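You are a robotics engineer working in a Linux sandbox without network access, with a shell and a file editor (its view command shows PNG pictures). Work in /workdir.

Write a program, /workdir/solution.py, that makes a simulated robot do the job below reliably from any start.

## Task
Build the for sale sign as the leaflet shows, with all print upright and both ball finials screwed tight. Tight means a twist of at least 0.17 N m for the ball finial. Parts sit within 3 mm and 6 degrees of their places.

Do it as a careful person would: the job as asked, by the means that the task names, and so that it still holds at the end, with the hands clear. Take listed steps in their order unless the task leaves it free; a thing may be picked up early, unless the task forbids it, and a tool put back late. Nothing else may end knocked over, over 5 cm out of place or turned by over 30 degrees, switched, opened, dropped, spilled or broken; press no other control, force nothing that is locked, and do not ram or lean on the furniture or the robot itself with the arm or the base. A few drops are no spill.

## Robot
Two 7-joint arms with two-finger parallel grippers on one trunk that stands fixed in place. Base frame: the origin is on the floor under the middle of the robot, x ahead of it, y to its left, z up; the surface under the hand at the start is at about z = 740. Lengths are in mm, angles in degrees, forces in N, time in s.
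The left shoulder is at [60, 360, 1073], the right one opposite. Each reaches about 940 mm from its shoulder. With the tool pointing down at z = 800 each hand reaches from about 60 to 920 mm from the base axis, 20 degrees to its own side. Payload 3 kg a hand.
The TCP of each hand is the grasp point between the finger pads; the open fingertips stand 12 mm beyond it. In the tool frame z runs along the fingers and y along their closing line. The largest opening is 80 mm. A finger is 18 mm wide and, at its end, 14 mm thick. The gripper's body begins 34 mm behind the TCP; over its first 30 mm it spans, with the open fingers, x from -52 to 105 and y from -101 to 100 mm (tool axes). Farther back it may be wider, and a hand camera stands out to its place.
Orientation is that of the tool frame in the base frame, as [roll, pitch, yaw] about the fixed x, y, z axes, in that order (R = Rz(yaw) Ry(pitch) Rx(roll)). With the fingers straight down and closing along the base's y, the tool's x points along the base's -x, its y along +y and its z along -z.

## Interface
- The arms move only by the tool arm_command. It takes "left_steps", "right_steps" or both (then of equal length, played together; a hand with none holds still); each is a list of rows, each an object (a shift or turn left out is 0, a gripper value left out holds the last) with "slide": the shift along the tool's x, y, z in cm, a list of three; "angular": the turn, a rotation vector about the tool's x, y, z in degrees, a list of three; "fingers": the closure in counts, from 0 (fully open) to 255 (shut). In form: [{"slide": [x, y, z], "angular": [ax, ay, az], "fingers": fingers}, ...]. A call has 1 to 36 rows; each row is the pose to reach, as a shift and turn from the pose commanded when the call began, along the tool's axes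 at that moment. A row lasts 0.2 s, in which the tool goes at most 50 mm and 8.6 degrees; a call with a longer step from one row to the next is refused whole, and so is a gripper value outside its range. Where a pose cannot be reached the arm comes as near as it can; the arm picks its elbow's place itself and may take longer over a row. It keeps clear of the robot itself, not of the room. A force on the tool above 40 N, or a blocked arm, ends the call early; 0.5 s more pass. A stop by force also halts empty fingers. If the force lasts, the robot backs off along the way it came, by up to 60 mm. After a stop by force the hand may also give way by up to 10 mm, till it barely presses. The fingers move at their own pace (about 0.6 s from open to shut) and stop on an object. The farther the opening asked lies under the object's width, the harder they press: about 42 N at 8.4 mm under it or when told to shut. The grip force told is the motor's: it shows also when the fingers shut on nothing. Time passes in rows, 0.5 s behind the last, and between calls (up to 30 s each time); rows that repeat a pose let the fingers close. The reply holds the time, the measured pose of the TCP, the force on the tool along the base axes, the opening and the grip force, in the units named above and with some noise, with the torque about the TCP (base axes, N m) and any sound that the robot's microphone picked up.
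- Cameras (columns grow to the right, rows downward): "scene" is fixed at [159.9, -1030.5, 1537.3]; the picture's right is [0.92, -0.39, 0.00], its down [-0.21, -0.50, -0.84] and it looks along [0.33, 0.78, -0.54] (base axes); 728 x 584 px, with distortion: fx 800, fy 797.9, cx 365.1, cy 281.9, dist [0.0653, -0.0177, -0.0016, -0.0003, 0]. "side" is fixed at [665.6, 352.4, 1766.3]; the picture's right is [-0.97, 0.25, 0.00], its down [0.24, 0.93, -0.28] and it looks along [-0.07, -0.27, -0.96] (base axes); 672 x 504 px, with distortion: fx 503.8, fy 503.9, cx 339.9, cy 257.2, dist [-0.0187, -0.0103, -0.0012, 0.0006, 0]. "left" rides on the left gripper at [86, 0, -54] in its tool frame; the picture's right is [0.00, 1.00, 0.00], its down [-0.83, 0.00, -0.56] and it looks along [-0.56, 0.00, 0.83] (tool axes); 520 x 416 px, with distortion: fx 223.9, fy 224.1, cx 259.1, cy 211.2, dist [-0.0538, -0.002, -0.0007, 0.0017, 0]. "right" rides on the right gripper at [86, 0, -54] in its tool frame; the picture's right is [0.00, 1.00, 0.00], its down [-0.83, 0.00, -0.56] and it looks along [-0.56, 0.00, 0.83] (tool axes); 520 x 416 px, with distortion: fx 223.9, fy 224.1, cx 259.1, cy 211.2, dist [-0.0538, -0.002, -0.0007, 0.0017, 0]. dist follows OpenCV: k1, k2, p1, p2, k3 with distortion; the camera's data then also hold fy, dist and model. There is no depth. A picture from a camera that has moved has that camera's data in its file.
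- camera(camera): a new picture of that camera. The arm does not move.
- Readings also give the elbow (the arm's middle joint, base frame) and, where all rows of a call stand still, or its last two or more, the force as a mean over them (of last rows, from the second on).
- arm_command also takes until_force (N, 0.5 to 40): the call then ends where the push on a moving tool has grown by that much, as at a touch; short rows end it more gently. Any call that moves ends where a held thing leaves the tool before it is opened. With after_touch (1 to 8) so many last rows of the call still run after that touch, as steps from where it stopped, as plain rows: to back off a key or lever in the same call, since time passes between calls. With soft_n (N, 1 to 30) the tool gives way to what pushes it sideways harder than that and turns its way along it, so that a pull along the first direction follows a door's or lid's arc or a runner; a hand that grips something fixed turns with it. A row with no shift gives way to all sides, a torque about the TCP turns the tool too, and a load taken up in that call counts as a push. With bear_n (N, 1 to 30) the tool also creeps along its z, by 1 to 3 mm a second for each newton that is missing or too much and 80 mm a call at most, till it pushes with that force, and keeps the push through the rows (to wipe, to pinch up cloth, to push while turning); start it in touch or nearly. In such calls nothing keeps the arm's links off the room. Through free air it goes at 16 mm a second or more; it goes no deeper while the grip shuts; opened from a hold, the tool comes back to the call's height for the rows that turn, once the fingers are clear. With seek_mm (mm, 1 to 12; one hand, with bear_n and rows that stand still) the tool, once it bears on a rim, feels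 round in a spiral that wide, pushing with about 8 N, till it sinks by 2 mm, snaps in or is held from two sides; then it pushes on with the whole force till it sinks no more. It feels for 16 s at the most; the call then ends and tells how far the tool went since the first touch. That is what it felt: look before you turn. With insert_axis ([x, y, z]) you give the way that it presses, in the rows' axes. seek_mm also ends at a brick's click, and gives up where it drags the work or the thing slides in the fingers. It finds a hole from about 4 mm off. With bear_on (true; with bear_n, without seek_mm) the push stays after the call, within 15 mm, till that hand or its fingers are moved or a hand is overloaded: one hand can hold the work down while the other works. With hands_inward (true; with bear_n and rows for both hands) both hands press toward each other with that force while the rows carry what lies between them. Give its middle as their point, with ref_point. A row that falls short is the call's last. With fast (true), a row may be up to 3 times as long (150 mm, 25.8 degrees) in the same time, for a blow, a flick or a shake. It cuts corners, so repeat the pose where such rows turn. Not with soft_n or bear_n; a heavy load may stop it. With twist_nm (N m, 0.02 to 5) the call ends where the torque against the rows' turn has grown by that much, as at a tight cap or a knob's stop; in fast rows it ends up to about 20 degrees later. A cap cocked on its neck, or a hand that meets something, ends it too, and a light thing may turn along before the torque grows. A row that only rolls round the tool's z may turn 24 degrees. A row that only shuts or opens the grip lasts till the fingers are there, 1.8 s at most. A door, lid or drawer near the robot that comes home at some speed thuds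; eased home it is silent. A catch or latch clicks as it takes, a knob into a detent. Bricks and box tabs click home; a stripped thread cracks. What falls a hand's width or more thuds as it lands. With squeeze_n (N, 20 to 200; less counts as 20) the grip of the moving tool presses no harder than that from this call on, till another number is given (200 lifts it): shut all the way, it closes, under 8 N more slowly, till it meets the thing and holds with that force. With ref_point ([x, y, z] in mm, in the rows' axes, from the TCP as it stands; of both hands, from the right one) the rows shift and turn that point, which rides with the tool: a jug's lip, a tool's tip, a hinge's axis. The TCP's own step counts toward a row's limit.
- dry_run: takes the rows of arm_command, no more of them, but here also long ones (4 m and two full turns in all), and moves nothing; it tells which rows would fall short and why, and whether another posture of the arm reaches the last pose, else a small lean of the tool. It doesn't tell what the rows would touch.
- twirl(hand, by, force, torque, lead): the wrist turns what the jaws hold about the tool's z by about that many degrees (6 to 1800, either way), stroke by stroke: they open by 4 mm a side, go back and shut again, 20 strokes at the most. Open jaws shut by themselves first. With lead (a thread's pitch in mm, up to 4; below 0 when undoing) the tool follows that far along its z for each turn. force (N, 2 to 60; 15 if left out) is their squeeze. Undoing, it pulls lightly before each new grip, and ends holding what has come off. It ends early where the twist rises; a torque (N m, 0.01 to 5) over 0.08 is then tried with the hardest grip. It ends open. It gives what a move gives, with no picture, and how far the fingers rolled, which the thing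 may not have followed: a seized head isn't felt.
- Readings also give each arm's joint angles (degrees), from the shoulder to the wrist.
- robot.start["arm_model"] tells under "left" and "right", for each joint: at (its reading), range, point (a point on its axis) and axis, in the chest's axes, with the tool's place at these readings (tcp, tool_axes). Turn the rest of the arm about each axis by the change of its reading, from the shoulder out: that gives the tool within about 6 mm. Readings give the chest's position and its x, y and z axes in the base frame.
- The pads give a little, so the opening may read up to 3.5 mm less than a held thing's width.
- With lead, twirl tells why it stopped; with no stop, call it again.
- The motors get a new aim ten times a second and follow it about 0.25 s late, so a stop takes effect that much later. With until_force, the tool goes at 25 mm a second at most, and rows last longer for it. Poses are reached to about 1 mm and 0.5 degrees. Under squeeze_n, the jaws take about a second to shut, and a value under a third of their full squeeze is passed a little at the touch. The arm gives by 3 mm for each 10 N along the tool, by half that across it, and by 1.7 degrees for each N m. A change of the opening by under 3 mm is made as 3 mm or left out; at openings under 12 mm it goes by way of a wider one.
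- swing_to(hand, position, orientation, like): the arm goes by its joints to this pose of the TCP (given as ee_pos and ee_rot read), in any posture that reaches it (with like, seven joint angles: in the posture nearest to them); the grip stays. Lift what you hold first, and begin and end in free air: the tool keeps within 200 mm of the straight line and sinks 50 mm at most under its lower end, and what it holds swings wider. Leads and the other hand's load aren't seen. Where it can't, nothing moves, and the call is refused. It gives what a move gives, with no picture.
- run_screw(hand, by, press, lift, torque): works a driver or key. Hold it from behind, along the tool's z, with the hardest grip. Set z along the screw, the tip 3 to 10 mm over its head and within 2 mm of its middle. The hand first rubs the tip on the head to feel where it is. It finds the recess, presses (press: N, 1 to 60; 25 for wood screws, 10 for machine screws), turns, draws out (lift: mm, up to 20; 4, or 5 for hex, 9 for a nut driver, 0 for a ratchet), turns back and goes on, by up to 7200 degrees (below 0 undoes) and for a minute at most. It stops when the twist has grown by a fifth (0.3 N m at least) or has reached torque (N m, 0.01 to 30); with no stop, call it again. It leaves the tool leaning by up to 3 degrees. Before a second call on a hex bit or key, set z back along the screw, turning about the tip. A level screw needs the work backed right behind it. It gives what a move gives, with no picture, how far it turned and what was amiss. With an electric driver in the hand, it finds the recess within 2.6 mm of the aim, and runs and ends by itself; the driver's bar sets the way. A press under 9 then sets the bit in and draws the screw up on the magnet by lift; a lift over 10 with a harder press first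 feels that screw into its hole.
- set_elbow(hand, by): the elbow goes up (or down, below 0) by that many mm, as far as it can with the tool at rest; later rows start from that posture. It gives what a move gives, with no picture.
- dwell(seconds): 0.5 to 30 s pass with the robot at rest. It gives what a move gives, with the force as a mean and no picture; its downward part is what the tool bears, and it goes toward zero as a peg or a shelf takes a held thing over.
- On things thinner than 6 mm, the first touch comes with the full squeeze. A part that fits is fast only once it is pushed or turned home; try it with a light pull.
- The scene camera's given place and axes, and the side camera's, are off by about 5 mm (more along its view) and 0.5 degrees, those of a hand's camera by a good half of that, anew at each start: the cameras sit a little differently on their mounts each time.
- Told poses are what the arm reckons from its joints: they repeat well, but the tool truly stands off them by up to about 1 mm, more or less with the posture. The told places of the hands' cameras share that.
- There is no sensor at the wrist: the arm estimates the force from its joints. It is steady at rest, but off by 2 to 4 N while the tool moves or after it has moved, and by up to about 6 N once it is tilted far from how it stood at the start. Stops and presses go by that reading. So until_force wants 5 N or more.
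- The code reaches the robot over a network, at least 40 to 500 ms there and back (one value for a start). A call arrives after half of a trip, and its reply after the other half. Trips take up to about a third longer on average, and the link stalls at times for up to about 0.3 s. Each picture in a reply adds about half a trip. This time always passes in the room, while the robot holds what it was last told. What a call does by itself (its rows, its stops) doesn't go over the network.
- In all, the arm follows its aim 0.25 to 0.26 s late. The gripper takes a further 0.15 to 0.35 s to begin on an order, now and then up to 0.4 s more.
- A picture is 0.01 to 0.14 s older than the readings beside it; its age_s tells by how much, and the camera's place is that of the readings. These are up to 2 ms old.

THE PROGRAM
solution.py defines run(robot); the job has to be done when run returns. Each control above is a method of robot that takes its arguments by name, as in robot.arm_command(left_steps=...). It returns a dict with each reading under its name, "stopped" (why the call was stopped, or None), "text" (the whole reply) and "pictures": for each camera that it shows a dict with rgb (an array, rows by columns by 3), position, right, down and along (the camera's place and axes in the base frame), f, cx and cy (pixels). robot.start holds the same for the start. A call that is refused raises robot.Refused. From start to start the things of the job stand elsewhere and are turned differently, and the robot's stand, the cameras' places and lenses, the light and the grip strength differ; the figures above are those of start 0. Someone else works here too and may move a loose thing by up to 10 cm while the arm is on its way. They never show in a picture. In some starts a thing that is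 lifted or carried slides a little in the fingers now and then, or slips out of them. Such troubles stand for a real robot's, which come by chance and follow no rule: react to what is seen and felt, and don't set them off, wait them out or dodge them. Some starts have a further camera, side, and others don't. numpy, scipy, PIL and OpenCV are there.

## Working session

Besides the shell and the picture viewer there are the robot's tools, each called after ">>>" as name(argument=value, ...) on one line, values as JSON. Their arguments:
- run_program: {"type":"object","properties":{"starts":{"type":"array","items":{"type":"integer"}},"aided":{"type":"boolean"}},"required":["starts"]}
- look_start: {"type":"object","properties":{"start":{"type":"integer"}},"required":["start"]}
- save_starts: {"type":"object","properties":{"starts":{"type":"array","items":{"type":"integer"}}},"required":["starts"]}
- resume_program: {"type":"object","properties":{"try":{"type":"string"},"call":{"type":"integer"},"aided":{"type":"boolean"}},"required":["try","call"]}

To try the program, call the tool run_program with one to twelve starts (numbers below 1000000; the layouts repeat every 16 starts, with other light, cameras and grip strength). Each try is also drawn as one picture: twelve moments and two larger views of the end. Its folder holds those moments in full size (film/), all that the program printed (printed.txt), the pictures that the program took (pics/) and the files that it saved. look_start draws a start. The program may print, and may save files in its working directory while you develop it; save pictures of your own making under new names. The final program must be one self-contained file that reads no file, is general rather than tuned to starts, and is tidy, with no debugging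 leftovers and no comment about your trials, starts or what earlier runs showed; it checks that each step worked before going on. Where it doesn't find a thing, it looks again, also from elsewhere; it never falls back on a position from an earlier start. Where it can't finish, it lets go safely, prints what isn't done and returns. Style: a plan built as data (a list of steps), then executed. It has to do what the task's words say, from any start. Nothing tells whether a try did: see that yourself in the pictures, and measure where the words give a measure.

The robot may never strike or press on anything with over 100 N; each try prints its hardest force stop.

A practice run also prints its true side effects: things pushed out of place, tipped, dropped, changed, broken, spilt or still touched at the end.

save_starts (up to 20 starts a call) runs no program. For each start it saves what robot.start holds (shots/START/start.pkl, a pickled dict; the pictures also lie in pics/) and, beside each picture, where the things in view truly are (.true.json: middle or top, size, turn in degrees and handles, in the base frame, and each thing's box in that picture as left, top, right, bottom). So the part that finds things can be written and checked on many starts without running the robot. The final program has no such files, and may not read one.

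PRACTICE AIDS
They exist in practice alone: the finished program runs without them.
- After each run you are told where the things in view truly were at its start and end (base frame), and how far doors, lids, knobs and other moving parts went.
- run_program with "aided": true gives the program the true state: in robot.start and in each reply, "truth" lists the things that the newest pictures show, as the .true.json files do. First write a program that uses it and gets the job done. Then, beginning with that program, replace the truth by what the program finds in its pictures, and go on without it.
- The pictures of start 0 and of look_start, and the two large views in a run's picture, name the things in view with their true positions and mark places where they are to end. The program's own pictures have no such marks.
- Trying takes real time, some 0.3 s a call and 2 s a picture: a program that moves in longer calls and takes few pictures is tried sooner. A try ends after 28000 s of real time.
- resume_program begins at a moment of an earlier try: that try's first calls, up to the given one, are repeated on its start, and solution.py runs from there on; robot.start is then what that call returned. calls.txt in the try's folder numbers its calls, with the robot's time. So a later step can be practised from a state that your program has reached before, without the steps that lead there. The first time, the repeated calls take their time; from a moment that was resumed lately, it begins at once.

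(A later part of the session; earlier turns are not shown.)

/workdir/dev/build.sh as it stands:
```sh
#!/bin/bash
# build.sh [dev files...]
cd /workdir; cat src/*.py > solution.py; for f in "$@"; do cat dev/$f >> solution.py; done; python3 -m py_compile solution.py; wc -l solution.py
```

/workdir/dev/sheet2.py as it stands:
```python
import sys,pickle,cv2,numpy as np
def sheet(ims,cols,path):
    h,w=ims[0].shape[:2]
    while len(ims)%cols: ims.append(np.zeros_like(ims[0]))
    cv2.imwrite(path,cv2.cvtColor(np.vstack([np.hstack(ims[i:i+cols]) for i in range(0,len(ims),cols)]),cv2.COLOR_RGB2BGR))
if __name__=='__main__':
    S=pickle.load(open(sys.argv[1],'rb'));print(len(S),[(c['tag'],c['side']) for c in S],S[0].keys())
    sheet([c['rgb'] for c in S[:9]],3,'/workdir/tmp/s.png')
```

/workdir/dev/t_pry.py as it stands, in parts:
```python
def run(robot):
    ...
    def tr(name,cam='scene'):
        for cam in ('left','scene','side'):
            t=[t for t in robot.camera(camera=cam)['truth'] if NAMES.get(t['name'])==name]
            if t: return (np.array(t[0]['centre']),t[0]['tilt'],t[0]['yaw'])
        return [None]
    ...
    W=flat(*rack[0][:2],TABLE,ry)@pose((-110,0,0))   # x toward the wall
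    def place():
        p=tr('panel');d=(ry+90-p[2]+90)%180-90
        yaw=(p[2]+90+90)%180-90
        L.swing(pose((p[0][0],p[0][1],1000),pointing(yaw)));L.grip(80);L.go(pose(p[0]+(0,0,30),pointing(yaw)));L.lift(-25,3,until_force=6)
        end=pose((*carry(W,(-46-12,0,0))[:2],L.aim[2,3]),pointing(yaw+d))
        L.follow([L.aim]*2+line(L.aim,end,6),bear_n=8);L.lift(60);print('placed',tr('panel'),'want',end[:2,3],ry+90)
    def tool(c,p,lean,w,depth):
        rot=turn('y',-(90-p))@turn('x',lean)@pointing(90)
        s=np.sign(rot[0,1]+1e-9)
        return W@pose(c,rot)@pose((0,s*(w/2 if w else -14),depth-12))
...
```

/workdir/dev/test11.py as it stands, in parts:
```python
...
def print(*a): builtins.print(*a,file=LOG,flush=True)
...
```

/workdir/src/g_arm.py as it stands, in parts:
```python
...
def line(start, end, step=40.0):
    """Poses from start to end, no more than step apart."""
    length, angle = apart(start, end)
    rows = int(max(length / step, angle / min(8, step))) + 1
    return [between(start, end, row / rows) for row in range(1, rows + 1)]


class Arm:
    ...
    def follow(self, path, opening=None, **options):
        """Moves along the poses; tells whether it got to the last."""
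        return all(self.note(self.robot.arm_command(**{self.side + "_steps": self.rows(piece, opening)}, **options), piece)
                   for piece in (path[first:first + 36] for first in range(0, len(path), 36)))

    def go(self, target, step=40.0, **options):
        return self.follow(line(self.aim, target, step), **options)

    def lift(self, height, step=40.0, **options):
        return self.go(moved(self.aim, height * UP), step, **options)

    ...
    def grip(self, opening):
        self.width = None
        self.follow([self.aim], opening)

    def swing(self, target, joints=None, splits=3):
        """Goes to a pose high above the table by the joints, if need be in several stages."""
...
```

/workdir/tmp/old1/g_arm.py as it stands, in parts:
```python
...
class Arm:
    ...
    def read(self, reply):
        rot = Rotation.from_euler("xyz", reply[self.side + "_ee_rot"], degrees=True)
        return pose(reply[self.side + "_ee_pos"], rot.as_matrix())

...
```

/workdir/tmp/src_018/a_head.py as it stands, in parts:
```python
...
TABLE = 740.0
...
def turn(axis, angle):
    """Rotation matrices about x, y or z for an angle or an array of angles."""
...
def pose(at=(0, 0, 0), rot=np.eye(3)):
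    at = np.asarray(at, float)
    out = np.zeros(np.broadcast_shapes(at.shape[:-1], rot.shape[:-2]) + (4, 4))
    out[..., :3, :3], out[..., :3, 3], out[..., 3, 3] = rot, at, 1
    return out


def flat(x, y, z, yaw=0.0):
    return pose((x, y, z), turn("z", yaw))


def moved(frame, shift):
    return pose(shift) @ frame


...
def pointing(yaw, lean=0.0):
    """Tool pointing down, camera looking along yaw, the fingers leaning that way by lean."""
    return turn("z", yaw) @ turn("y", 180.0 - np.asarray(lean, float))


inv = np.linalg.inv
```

```bash
cd /workdir && grep -v camera runs/031_start0/log.txt | cut -c1-150 | sed -n '11,17p;25,31p;39,48p'; grep -n -i "fingertip\|pad" dev/notes* 2>/dev/null | head
```

```text
  #14 171s arm_c l n6 [511.7, 338.5, 770.5] F [-1.4, 1.2, 1.7] o 80.0   
  #15 176s arm_c l n21 [512.0, 337.9, 755.8] F [0.2, -0.8, 1.3] o 80.0  {'until_force': 5} stopped in row 18 (left hand): TOUCH
  #16 178s arm_c l n6 [527.5, 337.8, 755.5] F [-4.4, -2.4, 4.1] o 80.0   
  #19 181s arm_c l n8 [532.1, 337.8, 767.0] F [-0.3, -1.7, 0.4] o 79.9   
  #21 183s arm_c l n4 [531.5, 338.0, 916.5] F [-0.4, -0.6, -0.4] o 80.0   
  #24 187s swing l n0 [536.9, 337.9, 1000.1] F [-0.7, 0.1, -0.2] o 80.0   
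  #25 188s arm_c l n1 [536.9, 337.9, 999.9] F [-0.6, 0.2, -0.2] o 80.0  {'f': 80} 
  #34 206s arm_c l n21 [521.0, 337.1, 756.0] F [0.0, -0.5, 3.0] o 80.0  {'until_force': 5} stopped in row 17 (left hand): TOUCH
  #35 208s arm_c l n6 [534.7, 336.6, 755.1] F [-8.2, -2.4, 8.4] o 80.0   
  #38 212s arm_c l n8 [537.7, 336.8, 765.4] F [1.3, -1.0, -0.5] o 80.0   
  #40 214s arm_c l n4 [538.1, 336.4, 915.8] F [1.0, 1.0, 0.0] o 80.0   
  #43 218s swing l n0 [545.0, 336.6, 1000.0] F [-2.3, 0.6, -1.4] o 80.0   
  #44 219s arm_c l n1 [544.9, 336.7, 999.9] F [-2.3, 0.7, -1.4] o 80.0  {'f': 80} 
  #45 221s arm_c l n6 [544.8, 337.3, 772.3] F [-0.7, -1.2, 0.1] o 80.0   
  #54 240s arm_c l n6 [488.1, 338.9, 752.2] F [-2.0, -0.8, 0.4] o 0.0   stopped in row 6 (left hand): the force on the tool passed its limit at 40 N (
  #57 243s arm_c l n8 [494.2, 338.6, 762.9] F [-2.2, -0.5, -0.8] o 0.0   
  #59 247s arm_c l n12 [500.1, 337.9, 781.0] F [-1.0, 0.0, -0.8] o 0.0   
  #61 249s arm_c l n4 [500.3, 338.0, 931.3] F [-0.3, -1.6, 1.2] o 0.0   
```

```bash
cd /workdir && grep "#54" runs/031_start0/log.txt | cut -c100-400; python3 - <<'E'
s=open('dev/t_pry.py').read()
s=s[:s.index("    def tool")]+'''    def tool(c,p,lean,off):
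        rot=turn('y',-(90-p))@turn('x',lean)@pointing(90)
        return W@pose(c,rot)@pose((0,-off,-12))
    def attempt(w,off,ps,leans,end,spiral,back=0):
        p0=ps[0]
        L.swing(moved(tool((-115,0,0),p0,0,off),(0,0,250)));L.grip(w)
        L.go(tool((-112,0,15),p0,leans[0],off));L.lift(-20,1,until_force=5);z0=(inv(W)@L.at)[2,3]-(inv(W)@tool((-105,0,0),p0,leans[0],off))[2,3];print('z0',z0)
        z0+=0.3
        al=np.r_[0:12:1.5,12:end+.1:3.5]
        arc=[tool((-(90-spiral*a)*np.cos(np.radians(a)),0,z0*max(0,1-a/20)+(90-spiral*a)*np.sin(np.radians(a))),np.interp(a,(0,20,end),ps),np.interp(a,(0,8,20,50),leans),off) for a in al]
        path=line(L.aim,arc[0],6)+arc[1:]
        print(len(path));L.follow(path)
        print(' at',tr('panel'),L.stopped)
        if back: L.go(L.aim@pose((0,0,-back)),2);print(' back',tr('panel'))
        t=tr('panel')
        if t[0][2]>744:
            L.go(L.aim@pose((0,0,10)),2);print(' in',tr('panel'))
            L.grip(0)
            print(' opening',L.opening,tr('rack')[0]);L.lift(40);print(' lifted',tr('panel'))
            L.lift(-40,5,until_force=6);L.grip(20);L.go(L.aim@pose((0,0,-30)),3)
        L.lift(150);p=tr('panel')[0]
        r=tr('rack')[0]
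        if r is not None: W[:]=flat(*r[:2],TABLE,ry)@pose((-110,0,0))
    place();attempt(80,40,(86,86,55),(0,0,0,0),45,0.15)
    place();attempt(80,40,(86,86,55),(20,20,-20,0),45,0.15)
    place();attempt(30,-29,(90,90,40),(0,0,0,0),78,0.1,10)
'''
open('dev/t_pry.py','w').write(s)
E
dev/build.sh hook.py t_pry.py
```

```text
): the force on the tool passed its limit at 40 N (the readings are from after the stop); the commanded pose is now the measured one
2612 solution.py
```

>>> resume_program(try="runs/027_start0", call=79, aided=true)

```text
start 0: the program crashed; ended at 207 s after 34 calls; force stops 0; side effects: none; picture: runs/032_start0/film.png
truly, at the start (base frame, mm): sign base middle [638.0, -2.0, 827.0], turned -90.0 degrees; phone strip middle [718.0, 334.0, 762.0], turned -91.0 degrees; for sale panel middle [778.0, 333.0, 792.0], turned -91.0 degrees; open house plate middle [658.0, 335.0, 765.0], turned -91.0 degrees; green feature tile middle [597.0, 276.0, 769.0], turned -91.0 degrees; teal feature tile middle [599.0, 396.0, 769.0], turned -91.0 degrees; orange feature tile middle [598.0, 336.0, 769.0], turned -91.0 degrees; grooved post middle [776.0, -229.0, 816.0], turned -94.0 degrees; grooved post middle [768.0, -348.0, 816.0], turned -94.0 degrees; top rail middle [509.0, 93.0, 747.0], turned -81.0 degrees; card holder middle [777.0, -77.0, 757.0], turned 16.0 degrees; business card pack middle [642.0, -411.0, 765.0], turned -8.0 degrees; desk pen middle [772.0, -288.0, 806.0], turned -94.0 degrees; ball finial middle [499.0, -233.0, 752.0], turned 46.0 degrees; ball finial middle [765.0, -173.0, 752.0], turned 178.0 degrees; slotted panel holder middle [688.0, 335.0, 750.0], turned -91.0 degrees
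truly, at the end (base frame, mm): sign base middle [638.0, -2.0, 827.0], turned -90.0 degrees; phone strip middle [724.0, 334.0, 762.0], turned -91.0 degrees; for sale panel middle [527.0, 337.0, 742.0], turned -91.0 degrees; open house plate middle [664.0, 335.0, 765.0], turned -91.0 degrees; green feature tile middle [603.0, 276.0, 769.0], turned -91.0 degrees; teal feature tile middle [606.0, 396.0, 769.0], turned -91.0 degrees; orange feature tile middle [605.0, 336.0, 769.0], turned -91.0 degrees; grooved post middle [776.0, -229.0, 816.0], turned -94.0 degrees; grooved post middle [768.0, -348.0, 816.0], turned -94.0 degrees; top rail middle [431.0, 35.0, 747.0], turned -81.0 degrees; card holder middle [777.0, -77.0, 757.0], turned 16.0 degrees; business card pack middle [642.0, -411.0, 765.0], turned -8.0 degrees; desk pen middle [772.0, -288.0, 806.0], turned -94.0 degrees; ball finial middle [464.0, -236.0, 752.0], turned 125.0 degrees; ball finial middle [765.0, -173.0, 752.0], turned 178.0 degrees; slotted panel holder middle [694.0, 334.0, 750.0], turned -91.0 degrees
rack (array([688., 335.]), 0, -91) panel (array([472., 278., 742.]), 90, -62.0)
placed (array([520., 338., 742.]), 90, -90.0) want [520.  337.9] 89.0
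z0 1.0389724471170894
21
 at (array([534., 338., 742.]), 90, -91.0) None
placed (array([527., 337., 742.]), 90, -91.0) want [526.  336.9] 89.0
z0 4.260898128749432
21
Traceback (most recent call last):
  File "solution.py", line 2611, in run
    place();attempt(80,40,(86,86,55),(20,20,-20,0),45,0.15)
            ~~~~~~~^^^^^^^^^^^^^^^^^^^^^^^^^^^^^^^^^^^^^^^^
  File "solution.py", line 2598, in attempt
    print(len(path));L.follow(path)
                     ~~~~~~~~^^^^^^
  File "solution.py", line 1793, in follow
    return all(self.note(self.robot.arm_command(**{self.side + "_steps": self.rows(piece, opening)}, **options), piece)
  File "solution.py", line 1793, in <genexpr>
    return all(self.note(self.robot.arm_command(**{self.side + "_steps": self.rows(piece, opening)}, **options), piece)
                         ~~~~~~~~~~~~~~~~~~~~~~^^^^^^^^^^^^^^^^^^^^^^^^^^^^^^^^^^^^^^^^^^^^^^^^^^^^^^^^^^^^^^^^
  File "solution.py", line 2552, in call
    try: r=getattr(s.r,name)(**kw)
           ~~~~~~~~~~~~~~~~~^^^^^^
Refused: row 13 steps farther than a row can; nothing moved
```

```bash
cd /workdir && python3 - <<'E'
s=open('dev/t_pry.py').read()
s=s.replace("path=line(L.aim,arc[0],6)+arc[1:]","path=line(L.aim,arc[0],6)+[x for a,b in zip(arc,arc[1:]) for x in line(a,b,20)]")
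s=s[:s.index("    place();attempt")]+'''    place();attempt(80,40,(86,86,75),(0,0,0,0),25,0.2)
    place();attempt(80,40,(86,86,55),(20,20,-20,0),45,0.15)
    place();attempt(30,-29,(90,90,40),(0,0,0,0),78,0.1,10)
'''
open('dev/t_pry.py','w').write(s)
E
dev/build.sh hook.py t_pry.py
```

```text
2612 solution.py
```

>>> resume_program(try="runs/027_start0", call=79, aided=true)

```text
start 0: the program ran to its end; ended at 253 s after 59 calls; force stops 0; side effects: none; picture: runs/033_start0/film.png
truly, at the start (base frame, mm): sign base middle [638.0, -2.0, 827.0], turned -90.0 degrees; phone strip middle [718.0, 334.0, 762.0], turned -91.0 degrees; for sale panel middle [778.0, 333.0, 792.0], turned -91.0 degrees; open house plate middle [658.0, 335.0, 765.0], turned -91.0 degrees; green feature tile middle [597.0, 276.0, 769.0], turned -91.0 degrees; teal feature tile middle [599.0, 396.0, 769.0], turned -91.0 degrees; orange feature tile middle [598.0, 336.0, 769.0], turned -91.0 degrees; grooved post middle [776.0, -229.0, 816.0], turned -94.0 degrees; grooved post middle [768.0, -348.0, 816.0], turned -94.0 degrees; top rail middle [509.0, 93.0, 747.0], turned -81.0 degrees; card holder middle [777.0, -77.0, 757.0], turned 16.0 degrees; business card pack middle [642.0, -411.0, 765.0], turned -8.0 degrees; desk pen middle [772.0, -288.0, 806.0], turned -94.0 degrees; ball finial middle [499.0, -233.0, 752.0], turned 46.0 degrees; ball finial middle [765.0, -173.0, 752.0], turned 178.0 degrees; slotted panel holder middle [688.0, 335.0, 750.0], turned -91.0 degrees
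truly, at the end (base frame, mm): sign base middle [638.0, -2.0, 827.0], turned -90.0 degrees; phone strip middle [733.0, 334.0, 762.0], turned -91.0 degrees; for sale panel middle [548.0, 337.0, 742.0], turned -91.0 degrees; open house plate middle [674.0, 335.0, 765.0], turned -91.0 degrees; green feature tile middle [613.0, 277.0, 769.0], turned -91.0 degrees; teal feature tile middle [615.0, 395.0, 769.0], turned -91.0 degrees; orange feature tile middle [614.0, 336.0, 769.0], turned -91.0 degrees; grooved post middle [776.0, -229.0, 816.0], turned -94.0 degrees; grooved post middle [768.0, -348.0, 816.0], turned -94.0 degrees; top rail middle [431.0, 35.0, 747.0], turned -81.0 degrees; card holder middle [777.0, -77.0, 757.0], turned 16.0 degrees; business card pack middle [642.0, -411.0, 765.0], turned -8.0 degrees; desk pen middle [772.0, -288.0, 806.0], turned -94.0 degrees; ball finial middle [464.0, -236.0, 752.0], turned 125.0 degrees; ball finial middle [765.0, -173.0, 752.0], turned 178.0 degrees; slotted panel holder middle [704.0, 335.0, 750.0], turned -91.0 degrees
rack (array([688., 335.]), 0, -91) panel (array([472., 278., 742.]), 90, -62.0)
placed (array([520., 338., 742.]), 90, -90.0) want [520.  337.9] 89.0
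z0 1.3389724471171576
15
 at (array([534., 337., 742.]), 90, -91.0) None
placed (array([528., 337., 742.]), 90, -91.0) want [527.  336.9] 89.0
z0 4.0608981287495
23
 at (array([541., 338., 742.]), 90, -90.0) None
placed (array([534., 337., 742.]), 90, -91.0) want [533.  337.9] 89.0
z0 0.20000000000004547
30
 at (array([548., 337., 742.]), 90, -91.0) None
 back (array([548., 337., 742.]), 90, -91.0)
```

```bash
cd /workdir && python3 - <<'E'
s=open('dev/t_pry.py').read()
s=s[:s.index("    def attempt")]+'''    def attempt(w,off,ps,end,slope,back=0):
        p0=ps[0]
        L.swing(moved(tool((-115,0,0),p0,0,off),(0,0,250)));L.grip(w)
        L.go(tool((-112,0,15),p0,0,off));L.lift(-20,1,until_force=5);z0=(inv(W)@L.at)[2,3]-(inv(W)@tool((-105,0,0),p0,0,off))[2,3];print('z0',z0)
        z0+=0.6
        def at(a):
            r=np.interp(a,(0,35,70),(91,91,88.5))
            return tool((slope*min(a,40)-r*np.cos(np.radians(a)),0,z0*max(0,1-a/20)+r*np.sin(np.radians(a))),np.interp(a,(0,25,end),ps),0,off)
        L.go(at(0),4)
        for a0,a1 in ((0,12),(12,25),(25,40),(40,60),(60,end)):
            L.follow([at(a) for a in np.linspace(a0,a1,9)[1:]]);t=tr('panel');print(' at',a1,t,L.stopped,robot.last['left_wrist_force'])
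            if t[0][2]<743: break
        else:
            L.go(L.aim@pose((0,0,-back)),2);print(' back',tr('panel'))
            L.go(L.aim@pose((0,0,10)),2);print(' in',tr('panel'))
            L.grip(0)
            print(' opening',L.opening,tr('rack')[0]);L.lift(40);print(' lifted',tr('panel'))
            L.lift(-40,5,until_force=6);L.grip(20);L.go(L.aim@pose((0,0,-30)),3)
        L.lift(150)
        r=tr('rack')[0];print(r)
        if r is not None: W[:]=flat(*r[:2],TABLE,ry)@pose((-110,0,0))
    place();attempt(30,-29,(90,90,42),78,0.35,10)
    place();attempt(80,40,(86.5,86.5,60),65,0.5,0)
'''
open('dev/t_pry.py','w').write(s)
E
dev/build.sh hook.py t_pry.py
```

```text
2612 solution.py
```

>>> resume_program(try="runs/027_start0", call=79, aided=true)

```text
start 0: the program ran to its end; ended at 217 s after 39 calls; force stops 0; side effects: none; picture: runs/034_start0/film.png
truly, at the start (base frame, mm): sign base middle [638.0, -2.0, 827.0], turned -90.0 degrees; phone strip middle [718.0, 334.0, 762.0], turned -91.0 degrees; for sale panel middle [778.0, 333.0, 792.0], turned -91.0 degrees; open house plate middle [658.0, 335.0, 765.0], turned -91.0 degrees; green feature tile middle [597.0, 276.0, 769.0], turned -91.0 degrees; teal feature tile middle [599.0, 396.0, 769.0], turned -91.0 degrees; orange feature tile middle [598.0, 336.0, 769.0], turned -91.0 degrees; grooved post middle [776.0, -229.0, 816.0], turned -94.0 degrees; grooved post middle [768.0, -348.0, 816.0], turned -94.0 degrees; top rail middle [509.0, 93.0, 747.0], turned -81.0 degrees; card holder middle [777.0, -77.0, 757.0], turned 16.0 degrees; business card pack middle [642.0, -411.0, 765.0], turned -8.0 degrees; desk pen middle [772.0, -288.0, 806.0], turned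 -94.0 degrees; ball finial middle [499.0, -233.0, 752.0], turned 46.0 degrees; ball finial middle [765.0, -173.0, 752.0], turned 178.0 degrees; slotted panel holder middle [688.0, 335.0, 750.0], turned -91.0 degrees
truly, at the end (base frame, mm): sign base middle [638.0, -2.0, 827.0], turned -90.0 degrees; phone strip middle [736.0, 334.0, 762.0], turned -91.0 degrees; for sale panel middle [544.0, 337.0, 742.0], turned -91.0 degrees; open house plate middle [676.0, 335.0, 765.0], turned -91.0 degrees; green feature tile middle [615.0, 276.0, 769.0], turned -91.0 degrees; teal feature tile middle [618.0, 396.0, 769.0], turned -91.0 degrees; orange feature tile middle [617.0, 336.0, 769.0], turned -91.0 degrees; grooved post middle [776.0, -229.0, 816.0], turned -94.0 degrees; grooved post middle [768.0, -348.0, 816.0], turned -94.0 degrees; top rail middle [431.0, 35.0, 747.0], turned -81.0 degrees; card holder middle [777.0, -77.0, 757.0], turned 16.0 degrees; business card pack middle [642.0, -411.0, 765.0], turned -8.0 degrees; desk pen middle [772.0, -288.0, 806.0], turned -94.0 degrees; ball finial middle [464.0, -236.0, 752.0], turned 125.0 degrees; ball finial middle [765.0, -173.0, 752.0], turned 178.0 degrees; slotted panel holder middle [706.0, 334.0, 750.0], turned -91.0 degrees
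rack (array([688., 335.]), 0, -91) panel (array([472., 278., 742.]), 90, -62.0)
placed (array([520., 338., 742.]), 90, -90.0) want [520.  337.9] 89.0
z0 0.39999999999997726
 at 12 (array([539., 336., 751.]), 78, -91.0) None [0.3, -2.0, 0.1]
 at 25 (array([542., 337., 742.]), 90, -91.0) None [0.4, -0.3, 1.4]
[698. 334. 750.]
placed (array([530., 337., 742.]), 90, -91.0) want [530.  336.9] 89.0
z0 1.280440837543324
 at 12 (array([544., 337., 742.]), 90, -91.0) None [0.5, 0.6, -0.4]
[706. 334. 750.]
```

```bash
cd /workdir && python3 - <<'E'
s=open('dev/t_pry.py').read()
s=s.replace("for a0,a1 in ((0,12),(12,25),(25,40),(40,60),(60,end)):","for a0,a1 in ((0,end),):").replace("np.linspace(a0,a1,9)","np.linspace(a0,a1,25)")
s=s.replace("r=np.interp(a,(0,35,70),(91,91,88.5))","r=np.interp(a,(0,30,70),(91,91,rr))").replace("def attempt(w,off,ps,end,slope,back=0):","def attempt(w,off,ps,end,slope,back=0,rr=88):")
s=s[:s.index("    place();attempt")]+'''    place();attempt(30,-29,(90,90,42),78,0.35,10)
    place();attempt(30,-29,(90,90,90),80,0.35,10)
'''
open('dev/t_pry.py','w').write(s)
E
dev/build.sh hook.py t_pry.py
```

```text
2612 solution.py
```

>>> resume_program(try="runs/027_start0", call=79, aided=true)

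```text
start 0: the program ran to its end; ended at 240 s after 48 calls; force stops 0; side effects: none; picture: runs/035_start0/film.png
truly, at the start (base frame, mm): sign base middle [638.0, -2.0, 827.0], turned -90.0 degrees; phone strip middle [718.0, 334.0, 762.0], turned -91.0 degrees; for sale panel middle [778.0, 333.0, 792.0], turned -91.0 degrees; open house plate middle [658.0, 335.0, 765.0], turned -91.0 degrees; green feature tile middle [597.0, 276.0, 769.0], turned -91.0 degrees; teal feature tile middle [599.0, 396.0, 769.0], turned -91.0 degrees; orange feature tile middle [598.0, 336.0, 769.0], turned -91.0 degrees; grooved post middle [776.0, -229.0, 816.0], turned -94.0 degrees; grooved post middle [768.0, -348.0, 816.0], turned -94.0 degrees; top rail middle [509.0, 93.0, 747.0], turned -81.0 degrees; card holder middle [777.0, -77.0, 757.0], turned 16.0 degrees; business card pack middle [642.0, -411.0, 765.0], turned -8.0 degrees; desk pen middle [772.0, -288.0, 806.0], turned -94.0 degrees; ball finial middle [499.0, -233.0, 752.0], turned 46.0 degrees; ball finial middle [765.0, -173.0, 752.0], turned 178.0 degrees; slotted panel holder middle [688.0, 335.0, 750.0], turned -91.0 degrees
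truly, at the end (base frame, mm): sign base middle [638.0, -2.0, 827.0], turned -90.0 degrees; phone strip middle [748.0, 333.0, 762.0], turned -91.0 degrees; for sale panel middle [559.0, 337.0, 742.0], turned -91.0 degrees; open house plate middle [688.0, 335.0, 765.0], turned -91.0 degrees; green feature tile middle [626.0, 276.0, 769.0], turned -91.0 degrees; teal feature tile middle [629.0, 395.0, 769.0], turned -91.0 degrees; orange feature tile middle [628.0, 336.0, 769.0], turned -91.0 degrees; grooved post middle [776.0, -229.0, 816.0], turned -94.0 degrees; grooved post middle [768.0, -348.0, 816.0], turned -94.0 degrees; top rail middle [431.0, 35.0, 747.0], turned -81.0 degrees; card holder middle [777.0, -77.0, 757.0], turned 16.0 degrees; business card pack middle [642.0, -411.0, 765.0], turned -8.0 degrees; desk pen middle [772.0, -288.0, 806.0], turned -94.0 degrees; ball finial middle [464.0, -236.0, 752.0], turned 125.0 degrees; ball finial middle [765.0, -173.0, 752.0], turned 178.0 degrees; slotted panel holder middle [718.0, 334.0, 750.0], turned -91.0 degrees
rack (array([688., 335.]), 0, -91) panel (array([472., 278., 742.]), 90, -62.0)
placed (array([520., 337., 742.]), 90, -90.0) want [520.  337.9] 89.0
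z0 0.5
 at 78 (array([540., 337., 742.]), 90, -91.0) None [0.5, -0.2, 0.9]
[697. 335. 750.]
placed (array([530., 338., 742.]), 90, -91.0) want [529.  337.9] 89.0
z0 0.2999999999999545
 at 80 (array([596., 337., 785.]), 13, -91.0) None [-3.5, -0.4, 8.3]
 back (array([559., 337., 742.]), 90, -91.0)
 in (array([559., 337., 742.]), 90, -91.0)
 opening 0.0 [718. 334. 750.]
 lifted (array([559., 337., 742.]), 90, -91.0)
[718. 334. 750.]
```

```bash
cd /workdir && python3 - <<'E'
s=open('dev/t_pry.py').read()
s=s.replace("""            L.go(L.aim@pose((0,0,-back)),2)""","""            c=(inv(W)@L.aim@pose((0,off,12)))[:3,3]
            L.follow([tool(c,p,0,off) for p in np.linspace(90,42,13)[1:]]);print(' pitched',tr('panel'),robot.last['left_wrist_force'])
            L.go(L.aim@pose((0,0,-back)),2)""")
s=s[:s.index("    place();attempt")]+'''    place();attempt(30,-29,(90,90,90),80,0.25,10,89)
    place();attempt(30,-29,(90,90,90),80,0.15,12,89)
'''
open('dev/t_pry.py','w').write(s)
E
dev/build.sh hook.py t_pry.py
```

```text
2614 solution.py
```

>>> resume_program(try="runs/027_start0", call=79, aided=true)

```text
start 0: the program ran to its end; ended at 221 s after 37 calls; force stops 0; side effects: none; picture: runs/036_start0/film.png
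truly, at the start (base frame, mm): sign base middle [638.0, -2.0, 827.0], turned -90.0 degrees; phone strip middle [718.0, 334.0, 762.0], turned -91.0 degrees; for sale panel middle [778.0, 333.0, 792.0], turned -91.0 degrees; open house plate middle [658.0, 335.0, 765.0], turned -91.0 degrees; green feature tile middle [597.0, 276.0, 769.0], turned -91.0 degrees; teal feature tile middle [599.0, 396.0, 769.0], turned -91.0 degrees; orange feature tile middle [598.0, 336.0, 769.0], turned -91.0 degrees; grooved post middle [776.0, -229.0, 816.0], turned -94.0 degrees; grooved post middle [768.0, -348.0, 816.0], turned -94.0 degrees; top rail middle [509.0, 93.0, 747.0], turned -81.0 degrees; card holder middle [777.0, -77.0, 757.0], turned 16.0 degrees; business card pack middle [642.0, -411.0, 765.0], turned -8.0 degrees; desk pen middle [772.0, -288.0, 806.0], turned -94.0 degrees; ball finial middle [499.0, -233.0, 752.0], turned 46.0 degrees; ball finial middle [765.0, -173.0, 752.0], turned 178.0 degrees; slotted panel holder middle [688.0, 335.0, 750.0], turned -91.0 degrees
truly, at the end (base frame, mm): sign base middle [638.0, -2.0, 827.0], turned -90.0 degrees; phone strip middle [740.0, 334.0, 762.0], turned -91.0 degrees; for sale panel middle [554.0, 336.0, 742.0], turned -91.0 degrees; open house plate middle [680.0, 335.0, 765.0], turned -91.0 degrees; green feature tile middle [619.0, 276.0, 769.0], turned -91.0 degrees; teal feature tile middle [621.0, 395.0, 769.0], turned -91.0 degrees; orange feature tile middle [620.0, 336.0, 769.0], turned -91.0 degrees; grooved post middle [776.0, -229.0, 816.0], turned -94.0 degrees; grooved post middle [768.0, -348.0, 816.0], turned -94.0 degrees; top rail middle [431.0, 35.0, 747.0], turned -81.0 degrees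; card holder middle [777.0, -77.0, 757.0], turned 16.0 degrees; business card pack middle [642.0, -411.0, 765.0], turned -8.0 degrees; desk pen middle [772.0, -288.0, 806.0], turned -94.0 degrees; ball finial middle [464.0, -236.0, 752.0], turned 125.0 degrees; ball finial middle [765.0, -173.0, 752.0], turned 178.0 degrees; slotted panel holder middle [710.0, 334.0, 750.0], turned -91.0 degrees
rack (array([688., 335.]), 0, -91) panel (array([472., 278., 742.]), 90, -62.0)
placed (array([520., 338., 742.]), 90, -90.0) want [520.  337.9] 89.0
z0 0.39999999999997726
 at 80 (array([545., 337., 742.]), 90, -91.0) None [-0.9, -0.5, 1.1]
[702. 334. 750.]
placed (array([534., 337., 742.]), 90, -91.0) want [534.  336.9] 89.0
z0 0.20000000000004547
 at 80 (array([554., 336., 742.]), 90, -91.0) None [-2.4, 0.1, -0.6]
[710. 334. 750.]
```

```bash
cd /workdir && cat dev/dr.py | head -30; python3 dev/dr.py 2>&1 | tail -50 | cut -c1-170
```

```text
# dr.py RUN... : drops and how the part came to rest
exec(open('/workdir/dev/rv.py').read())
import re
for run in sys.argv[1:]:
    n=0;jobs=[];prev=''
    for l in open(rundir(run)+'/log.txt'):
        m=re.match(r'  #(\d+)',l)
        if m: n=int(m[1]);prev=l
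        if l.startswith('TAKE'): name=re.match(r'TAKE ([a-z ]+) (left|right)',l)[1];n0=n
        if l.startswith('HAUL'): name='rod'
        if l.startswith('TROUBLE') and 'slipped' in l: jobs.append((n,name,prev.split()[2],eval(re.search(r'\[.*?\]',prev)[0]),n-n0))
    if not jobs: continue
    A=pics(run)
    for n,name,how,at,dn in jobs:
        T=[t for c in A if n<c['n']<n+45 for t in true_of(c,name)]
        t=min(T,key=lambda t:np.linalg.norm(np.array(t['centre'])[:2]-at[:2]),default=None)
        print(run[-2:],n,name,how,dn,np.round(at).astype(int),'->',t and (np.round(np.array(t['centre'])-(at[0],at[1],740)).astype(int),t['tilt']))
```

```bash
cd /workdir && python3 dev/dr.py $(ls -d runs/0{1[4-9],2[0-6]}* | while read d; do [ -f $d/pics.pkl ] && echo $d; done) 2>&1 | tail -50 | cut -c1-130; grep -h -o "left the tool.\{0,200\}" runs/02[0-6]*/log.txt | sort | uniq -c | sort -rn | head -3
```

```text
Traceback (most recent call last):
  File "/workdir/dev/dr.py", line 6, in <module>
    for l in open(rundir(run)+'/log.txt'):
                  ~~~~~~^^^^^
  File "<string>", line 8, in rundir
IndexError: list index out of range
      8 left the tool; the commanded pose is now the measured one
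```

```bash
cd /workdir && grep -n "def rundir" -A3 dev/rv.py; python3 dev/dr.py $(ls -d runs/0{1[4-9],2[0-6]}* | while read d; do [ -f $d/pics.pkl ] && basename $d; done) 2>&1 | tail -50 | cut -c1-130; ls -d runs/0{1[4-9],2[0-6]}* | wc -l
```

```text
8:def rundir(run): return glob.glob(f'/workdir/runs/{run}')[0]
9-def pics(run,a=0,b=10**9): return [c for c in stream(f'{rundir(run)}/pics.pkl') if a<=c['n']<=b]
10-def tool_of(c):
11-    s=c['side'];return pose(c['last'][s+'_ee_pos'],Rotation.from_euler('xyz',c['last'][s+'_ee_rot'],degrees=True).as_matrix())
t0 67 holder arm_c 13 [756 -84 901] -> (array([  6, -23,  12]), 90)
t3 68 post swing 14 [ 583  -48 1111] -> (array([84, 66, 12]), 90)
t3 477 finial swing 30 [ 357 -582 1102] -> (array([316, 160,  12]), 92)
64 291 panel arm_c 11 [778 335 867] -> (array([ 5, -3, 52]), 7)
64 381 rail arm_c 12 [509  94 920] -> (array([-23,   0,   7]), 180)
67 601 holder swing 30 [ 330 -600 1101] -> (array([  70, -174,   12]), 90)
73 231 rail arm_c 13 [ 405 -171  995] -> (array([-14,  -6,   7]), 0)
74 800 holder arm_c 15 [ 491 -420  896] -> (array([-3, -6, 17]), 0)
80 567 orange tile arm_c 32 [596  24 813] -> (array([ 2,  0, 35]), 0)
81 69 holder arm_c 16 [401  30 865] -> (array([ 46, -35,  12]), 90)
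84 496 orange tile arm_c 12 [647 280 872] -> (array([ 0,  2, 29]), 0)
90 188 finial arm_c 15 [ 405    5 1004] -> (array([157, 132,  12]), 92)
90 259 post arm_c 30 [ 604 -209  940] -> (array([ 0, -1, 82]), 0)
90 354 strip arm_c 11 [805 278 808] -> (array([ -4, -75,  22]), 0)
90 729 orange tile arm_c 12 [682 212 862] -> (array([ 1, -2, 29]), 0)
90 1088 pen swing 14 [ 734 -327 1125] -> (array([-58,  59,   6]), 90)
39
```

```bash
cd /workdir && python3 - <<'E'
s=open('dev/t_pry.py').read()
s=s.replace("slope*min(a,40)","slope*min(a,50)")
s=s[:s.index("    place();attempt")]+'''    place();attempt(30,-29,(90,90,90),80,0.35,10,88)
    place();attempt(30,-29,(90,90,90),80,0.3,12,86)
'''
open('dev/t_pry.py','w').write(s)
E
dev/build.sh hook.py t_pry.py
```

```text
2614 solution.py
```

>>> resume_program(try="runs/027_start0", call=79, aided=true)

```text
start 0: the program ran to its end; ended at 265 s after 63 calls; force stops 0; side effects: none; picture: runs/037_start0/film.png
truly, at the start (base frame, mm): sign base middle [638.0, -2.0, 827.0], turned -90.0 degrees; phone strip middle [718.0, 334.0, 762.0], turned -91.0 degrees; for sale panel middle [778.0, 333.0, 792.0], turned -91.0 degrees; open house plate middle [658.0, 335.0, 765.0], turned -91.0 degrees; green feature tile middle [597.0, 276.0, 769.0], turned -91.0 degrees; teal feature tile middle [599.0, 396.0, 769.0], turned -91.0 degrees; orange feature tile middle [598.0, 336.0, 769.0], turned -91.0 degrees; grooved post middle [776.0, -229.0, 816.0], turned -94.0 degrees; grooved post middle [768.0, -348.0, 816.0], turned -94.0 degrees; top rail middle [509.0, 93.0, 747.0], turned -81.0 degrees; card holder middle [777.0, -77.0, 757.0], turned 16.0 degrees; business card pack middle [642.0,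 -411.0, 765.0], turned -8.0 degrees; desk pen middle [772.0, -288.0, 806.0], turned -94.0 degrees; ball finial middle [499.0, -233.0, 752.0], turned 46.0 degrees; ball finial middle [765.0, -173.0, 752.0], turned 178.0 degrees; slotted panel holder middle [688.0, 335.0, 750.0], turned -91.0 degrees
truly, at the end (base frame, mm): sign base middle [638.0, -2.0, 827.0], turned -90.0 degrees; phone strip middle [815.0, 333.0, 762.0], turned -91.0 degrees; for sale panel middle [626.0, 336.0, 742.0], turned -91.0 degrees; open house plate middle [755.0, 334.0, 765.0], turned -91.0 degrees; green feature tile middle [692.0, 276.0, 769.0], turned -91.0 degrees; teal feature tile middle [694.0, 395.0, 769.0], turned -91.0 degrees; orange feature tile middle [693.0, 336.0, 769.0], turned -91.0 degrees; grooved post middle [776.0, -229.0, 816.0], turned -94.0 degrees; grooved post middle [768.0, -348.0, 816.0], turned -94.0 degrees; top rail middle [431.0, 35.0, 747.0], turned -81.0 degrees; card holder middle [777.0, -77.0, 757.0], turned 16.0 degrees; business card pack middle [642.0, -411.0, 765.0], turned -8.0 degrees; desk pen middle [772.0, -288.0, 806.0], turned -94.0 degrees; ball finial middle [464.0, -236.0, 752.0], turned 125.0 degrees; ball finial middle [765.0, -173.0, 752.0], turned 178.0 degrees; slotted panel holder middle [783.0, 334.0, 750.0], turned -91.0 degrees
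rack (array([688., 335.]), 0, -91) panel (array([472., 278., 742.]), 90, -62.0)
placed (array([520., 338., 742.]), 90, -90.0) want [520.  337.9] 89.0
z0 0.39999999999997726
 at 80 (array([590., 336., 785.]), 12, -91.0) None [-1.9, -1.7, 7.6]
 pitched (array([590., 335., 785.]), 13, -91.0) [-2.0, -2.0, 14.3]
 back (array([584., 335., 784.]), 20, -91.0)
 in (array([587., 335., 784.]), 17, -91.0)
 opening 0.0 [738. 334. 750.]
 lifted (array([580., 336., 742.]), 90, -91.0)
[738. 334. 750.]
placed (array([571., 337., 742.]), 90, -91.0) want [570.  336.9] 89.0
z0 0.20000000000004547
 at 80 (array([639., 336., 785.]), 13, -91.0) None [-2.5, -1.6, 8.9]
 pitched (array([639., 335., 785.]), 14, -91.0) [-4.6, -0.1, 14.3]
 back (array([631., 335., 782.]), 25, -91.0)
 in (array([643., 336., 781.]), 29, -91.0)
 opening 0.0 [783. 334. 750.]
 lifted (array([626., 336., 742.]), 90, -91.0)
[783. 334. 750.]
```

```bash
cd /workdir && python3 - <<'E'
s=open('dev/t_pry.py').read()
s=s[:s.index("    def tool")]+'''    def attempt(w,yaw,off,slope,rr,over):
        def tool(c): return W@pose(np.add(c,(-off,0,12)),pointing(yaw))
        L.swing(moved(tool((-115,0,0)),(0,0,250)));L.grip(w)
        L.go(tool((-112,0,15)));L.lift(-20,1,until_force=5);z0=(inv(W)@L.at)[2,3]-12+0.6
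        def at(a):
            r=np.interp(a,(0,30,70),(91,91,rr))
            return tool((np.interp(a,(0,50,70,90),(0,slope*50,slope*50,slope*50+over))-r*np.cos(np.radians(a)),0,z0+r*np.sin(np.radians(a))))
        L.follow(line(L.aim,at(0),4)+[at(a) for a in np.linspace(0,90,28)[1:]]);print(' at',tr('panel'),L.stopped,robot.last['left_wrist_force'],W[0,3])
        L.lift(10,2);print(' off',tr('panel'));L.lift(100);robot.dwell(seconds=20);t=tr('panel');print(' later',t)
        if t[0][2]>750:
            L.go(pose((t[0][0]+30,t[0][1],835),L.aim[:3,:3]),10) if 0 else None
            L.go(pose((t[0][0],t[0][1],900),pointing(90)));L.grip(30);L.lift(-80);L.grip(0);L.lift(10);L.go(moved(L.aim,(-40,0,0))@pose(rot=turn('x',-15)));L.grip(60);L.lift(100);print(' laid',tr('panel'))
        r=tr('rack')[0];print(r)
        if r is not None: W[:]=flat(*r[:2],TABLE,ry)@pose((-110,0,0))
    place();attempt(60,180,9,0.35,87.5,6)
    place();attempt(0,90,14,0.35,87.5,6)
'''
open('dev/t_pry.py','w').write(s)
E
dev/build.sh hook.py t_pry.py
```

```text
2602 solution.py
```

>>> resume_program(try="runs/027_start0", call=79, aided=true)

```text
start 0: the program ran to its end; ended at 273 s after 43 calls; force stops 0; side effects: none; picture: runs/038_start0/film.png
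truly, at the start (base frame, mm): sign base middle [638.0, -2.0, 827.0], turned -90.0 degrees; phone strip middle [718.0, 334.0, 762.0], turned -91.0 degrees; for sale panel middle [778.0, 333.0, 792.0], turned -91.0 degrees; open house plate middle [658.0, 335.0, 765.0], turned -91.0 degrees; green feature tile middle [597.0, 276.0, 769.0], turned -91.0 degrees; teal feature tile middle [599.0, 396.0, 769.0], turned -91.0 degrees; orange feature tile middle [598.0, 336.0, 769.0], turned -91.0 degrees; grooved post middle [776.0, -229.0, 816.0], turned -94.0 degrees; grooved post middle [768.0, -348.0, 816.0], turned -94.0 degrees; top rail middle [509.0, 93.0, 747.0], turned -81.0 degrees; card holder middle [777.0, -77.0, 757.0], turned 16.0 degrees; business card pack middle [642.0, -411.0, 765.0], turned -8.0 degrees; desk pen middle [772.0, -288.0, 806.0], turned -94.0 degrees; ball finial middle [499.0, -233.0, 752.0], turned 46.0 degrees; ball finial middle [765.0, -173.0, 752.0], turned 178.0 degrees; slotted panel holder middle [688.0, 335.0, 750.0], turned -91.0 degrees
truly, at the end (base frame, mm): sign base middle [638.0, -2.0, 827.0], turned -90.0 degrees; phone strip middle [730.0, 334.0, 762.0], turned -91.0 degrees; for sale panel middle [544.0, 337.0, 742.0], turned -91.0 degrees; open house plate middle [670.0, 335.0, 765.0], turned -91.0 degrees; green feature tile middle [609.0, 276.0, 769.0], turned -91.0 degrees; teal feature tile middle [611.0, 396.0, 769.0], turned -91.0 degrees; orange feature tile middle [610.0, 336.0, 769.0], turned -91.0 degrees; grooved post middle [776.0, -229.0, 816.0], turned -94.0 degrees; grooved post middle [768.0, -348.0, 816.0], turned -94.0 degrees; top rail middle [431.0, 35.0, 747.0], turned -81.0 degrees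; card holder middle [777.0, -77.0, 757.0], turned 16.0 degrees; business card pack middle [642.0, -411.0, 765.0], turned -8.0 degrees; desk pen middle [772.0, -288.0, 806.0], turned -94.0 degrees; ball finial middle [464.0, -236.0, 752.0], turned 125.0 degrees; ball finial middle [765.0, -173.0, 752.0], turned 178.0 degrees; slotted panel holder middle [700.0, 334.0, 750.0], turned -91.0 degrees
rack (array([688., 335.]), 0, -91) panel (array([472., 278., 742.]), 90, -62.0)
placed (array([520., 338., 742.]), 90, -90.0) want [520.  337.9] 89.0
 at (array([533., 337., 742.]), 90, -91.0) None [-1.2, 0.6, -0.5] 578.016753532797
 off (array([533., 337., 742.]), 90, -91.0)
 later (array([533., 337., 742.]), 90, -91.0)
[689. 335. 750.]
placed (array([522., 338., 742.]), 90, -91.0) want [521.  337.9] 89.0
 at (array([544., 337., 742.]), 90, -91.0) None [-2.3, -1.0, 0.4] 579.016753532797
 off (array([544., 337., 742.]), 90, -91.0)
 later (array([544., 337., 742.]), 90, -91.0)
[700. 334. 750.]
```

```bash
cd /workdir && python3 - <<'E'
s=open('dev/t_pry.py').read()
s=s.replace("    def place():","""    ry=0;W=flat(573,-2,TABLE,0)
    L.swing(pose((431,35,1000),pointing(0)));L.grip(0);L.go(pose((431,35,780),pointing(0)));L.lift(-25,3,until_force=6);L.follow([L.aim]*2+line(L.aim,moved(L.aim,(-85,0,0)),6),bear_n=8);L.lift(200)
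    def place():""")
s=s.replace("""        r=tr('rack')[0];print(r)
        if r is not None: W[:]=flat(*r[:2],TABLE,ry)@pose((-110,0,0))""","""        r=tr('base');print(r)
        W[:]=flat(*r[0][:2],TABLE,r[2]+90)@pose((-65,0,0))""")
s=s.replace("L.go(pose((t[0][0],t[0][1],900),pointing(90)));","L.lift(100);L.go(pose((t[0][0],t[0][1],950),pointing(90)));").replace("L.lift(-80);","L.lift(-130);")
s=s[:s.index("    place();attempt")]+'''    place();attempt(60,180,9,0.25,87.5,6)
    place();attempt(60,90,44,0.25,87.5,6)
'''
open('dev/t_pry.py','w').write(s)
E
dev/build.sh hook.py t_pry.py
```

```text
2604 solution.py
```

>>> resume_program(try="runs/027_start0", call=79, aided=true)

```text
start 0: the program ran to its end; ended at 307 s after 60 calls; force stops 0; side effects: none; picture: runs/039_start0/film.png
truly, at the start (base frame, mm): sign base middle [638.0, -2.0, 827.0], turned -90.0 degrees; phone strip middle [718.0, 334.0, 762.0], turned -91.0 degrees; for sale panel middle [778.0, 333.0, 792.0], turned -91.0 degrees; open house plate middle [658.0, 335.0, 765.0], turned -91.0 degrees; green feature tile middle [597.0, 276.0, 769.0], turned -91.0 degrees; teal feature tile middle [599.0, 396.0, 769.0], turned -91.0 degrees; orange feature tile middle [598.0, 336.0, 769.0], turned -91.0 degrees; grooved post middle [776.0, -229.0, 816.0], turned -94.0 degrees; grooved post middle [768.0, -348.0, 816.0], turned -94.0 degrees; top rail middle [509.0, 93.0, 747.0], turned -81.0 degrees; card holder middle [777.0, -77.0, 757.0], turned 16.0 degrees; business card pack middle [642.0, -411.0, 765.0], turned -8.0 degrees; desk pen middle [772.0, -288.0, 806.0], turned -94.0 degrees; ball finial middle [499.0, -233.0, 752.0], turned 46.0 degrees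; ball finial middle [765.0, -173.0, 752.0], turned 178.0 degrees; slotted panel holder middle [688.0, 335.0, 750.0], turned -91.0 degrees
truly, at the end (base frame, mm): sign base middle [640.0, -2.0, 827.0], turned -89.0 degrees; phone strip middle [718.0, 334.0, 762.0], turned -91.0 degrees; for sale panel middle [582.0, -2.0, 766.0], turned -89.0 degrees; open house plate middle [658.0, 335.0, 765.0], turned -91.0 degrees; green feature tile middle [597.0, 276.0, 769.0], turned -91.0 degrees; teal feature tile middle [599.0, 396.0, 769.0], turned -91.0 degrees; orange feature tile middle [598.0, 336.0, 769.0], turned -91.0 degrees; grooved post middle [776.0, -229.0, 816.0], turned -94.0 degrees; grooved post middle [768.0, -348.0, 816.0], turned -94.0 degrees; top rail middle [345.0, 32.0, 747.0], turned -90.0 degrees; card holder middle [777.0, -77.0, 757.0], turned 16.0 degrees; business card pack middle [642.0, -411.0, 765.0], turned -8.0 degrees; desk pen middle [772.0, -288.0, 806.0], turned -94.0 degrees; ball finial middle [464.0, -236.0, 752.0], turned 125.0 degrees; ball finial middle [765.0, -173.0, 752.0], turned 178.0 degrees; fan blade middle [530.0, -538.0, 766.0], turned 90.0 degrees
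rack (array([688., 335.]), 0, -91) panel (array([472., 278., 742.]), 90, -62.0)
placed (array([515.,  -2., 742.]), 90, -90.0) want [515.  -2.] 90
 at (array([526.,  -3., 742.]), 90, -90.0) None [-2.4, -1.4, 0.1] 573.0
 off (array([526.,  -3., 742.]), 90, -90.0)
 later (array([526.,  -3., 742.]), 90, -90.0)
(array([638.,  -2., 827.]), 0, -90.0)
placed (array([517.,  -2., 742.]), 90, -90.0) want [515.  -2.] 90
 at (array([582.,  -2., 766.]), 90, -89.0) None [0.5, -0.7, 0.5] 573.0
 off (array([582.,  -2., 766.]), 90, -89.0)
 later (array([582.,  -2., 766.]), 90, -89.0)
 laid (array([582.,  -2., 766.]), 90, -89.0)
(array([640.,  -2., 827.]), 0, -89.0)
```

```bash
cd /workdir && python3 - <<'E'
s=open('dev/t_pry.py').read()
s=s[:s.index("    def attempt")]+'''    def tool(c,p,off):
        return W@pose(c,turn('y',-(90-p))@pointing(90))@pose((0,-off,-12))
    def attempt(w,p0,rs):
        off=w/2
        L.swing(moved(tool((-115,0,0),p0,off),(0,0,250)));L.grip(w)
        L.go(tool((-112,0,15),p0,off));L.lift(-20,1,until_force=5);z0=(inv(W)@L.at)[2,3]-(inv(W)@tool((-105,0,0),p0,off))[2,3]+0.3;print('z0',z0)
        def at(a):
            r=np.interp(a,(0,10,30,50),rs)
            return tool((-r*np.cos(np.radians(a)),0,z0+r*np.sin(np.radians(a))),p0,off)
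        L.go(at(0),3);print(' pushed',tr('panel'),robot.last['left_wrist_force'])
        for a0,a1 in ((0,10),(10,30),(30,50)):
            L.follow([at(a) for a in np.linspace(a0,a1,9)[1:]]);t=tr('panel');print(' at',a1,t,L.stopped,robot.last['left_wrist_force'])
            if t[0][2]<743: break
        else:
            c=(inv(W)@L.aim@pose((0,off,12)))[:3,3]
            L.follow([tool(c,p,off) for p in np.linspace(p0,52,9)[1:]]);print(' pitched',tr('panel'),robot.last['left_wrist_force'])
            L.go(L.aim@pose((0,0,6)),2);print(' in',tr('panel'),robot.last['left_wrist_force'])
            for o in (60,40,20): L.follow([L.aim@pose((0,10,0))],o)
            L.follow([L.aim@pose((0,8,0))],0)
            print(' opening',L.opening);L.lift(40);print(' lifted',tr('panel'))
            L.lift(-40,5,until_force=6);L.grip(20);L.go(L.aim@pose((0,0,-30)),3)
        L.lift(150)
        r=tr('base');print(r)
        W[:]=flat(*r[0][:2],TABLE,r[2]+90)@pose((-65,0,0))
    place();attempt(80,86.8,(90,89.5,88,82))
    place();attempt(80,86.8,(88,87,84,78))
'''
open('dev/t_pry.py','w').write(s)
E
dev/build.sh hook.py t_pry.py; grep -v camera runs/039_start0/log.txt | cut -c1-150 | sed -n '19,24p;34,40p'
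```

```text
2614 solution.py
  #22 201s arm_c l n21 [451.7, -2.0, 752.4] F [1.2, -0.9, 3.6] o 60.0  {'until_force': 5} stopped in row 19 (left hand): TOUCH
  #23 208s arm_c l n33 [582.4, -1.9, 840.1] F [-2.4, -1.4, 0.1] o 60.0   
  #25 210s arm_c l n6 [582.2, -1.5, 849.9] F [-0.8, -0.8, -0.6] o 60.0   
  #27 212s arm_c l n3 [582.5, -2.1, 950.4] F [1.2, -1.6, -0.7] o 60.0   
  #28 233s dwell l n0 [582.3, -2.2, 950.5] F [0.8, -1.8, 0.0] o 60.0  {'seconds': 20} 
  #28 233s dwell r n0 [400.2, -450.0, 1100.1] F [0.6, -0.3, 1.2] o 0.0 g32 {'seconds': 20} 
  #42 260s arm_c l n21 [416.9, -1.6, 752.2] F [1.1, -1.3, 3.5] o 60.0  {'until_force': 5} stopped in row 19 (left hand): TOUCH
  #43 267s arm_c l n33 [547.2, -2.0, 840.5] F [0.5, -0.7, 0.5] o 60.0   
  #45 270s arm_c l n6 [547.2, -2.2, 849.8] F [0.9, -1.7, -0.3] o 60.0   
  #47 272s arm_c l n3 [547.2, -1.3, 950.6] F [2.0, -1.3, -0.3] o 60.0   
  #48 293s dwell l n0 [547.2, -1.5, 950.3] F [2.1, -1.5, -0.3] o 60.0  {'seconds': 20} 
  #48 293s dwell r n0 [400.2, -449.9, 1100.1] F [1.2, -0.4, 1.2] o 0.0 g33 {'seconds': 20} 
  #50 295s arm_c l n3 [546.6, -2.2, 1050.4] F [0.3, -1.4, -0.3] o 60.0   
```

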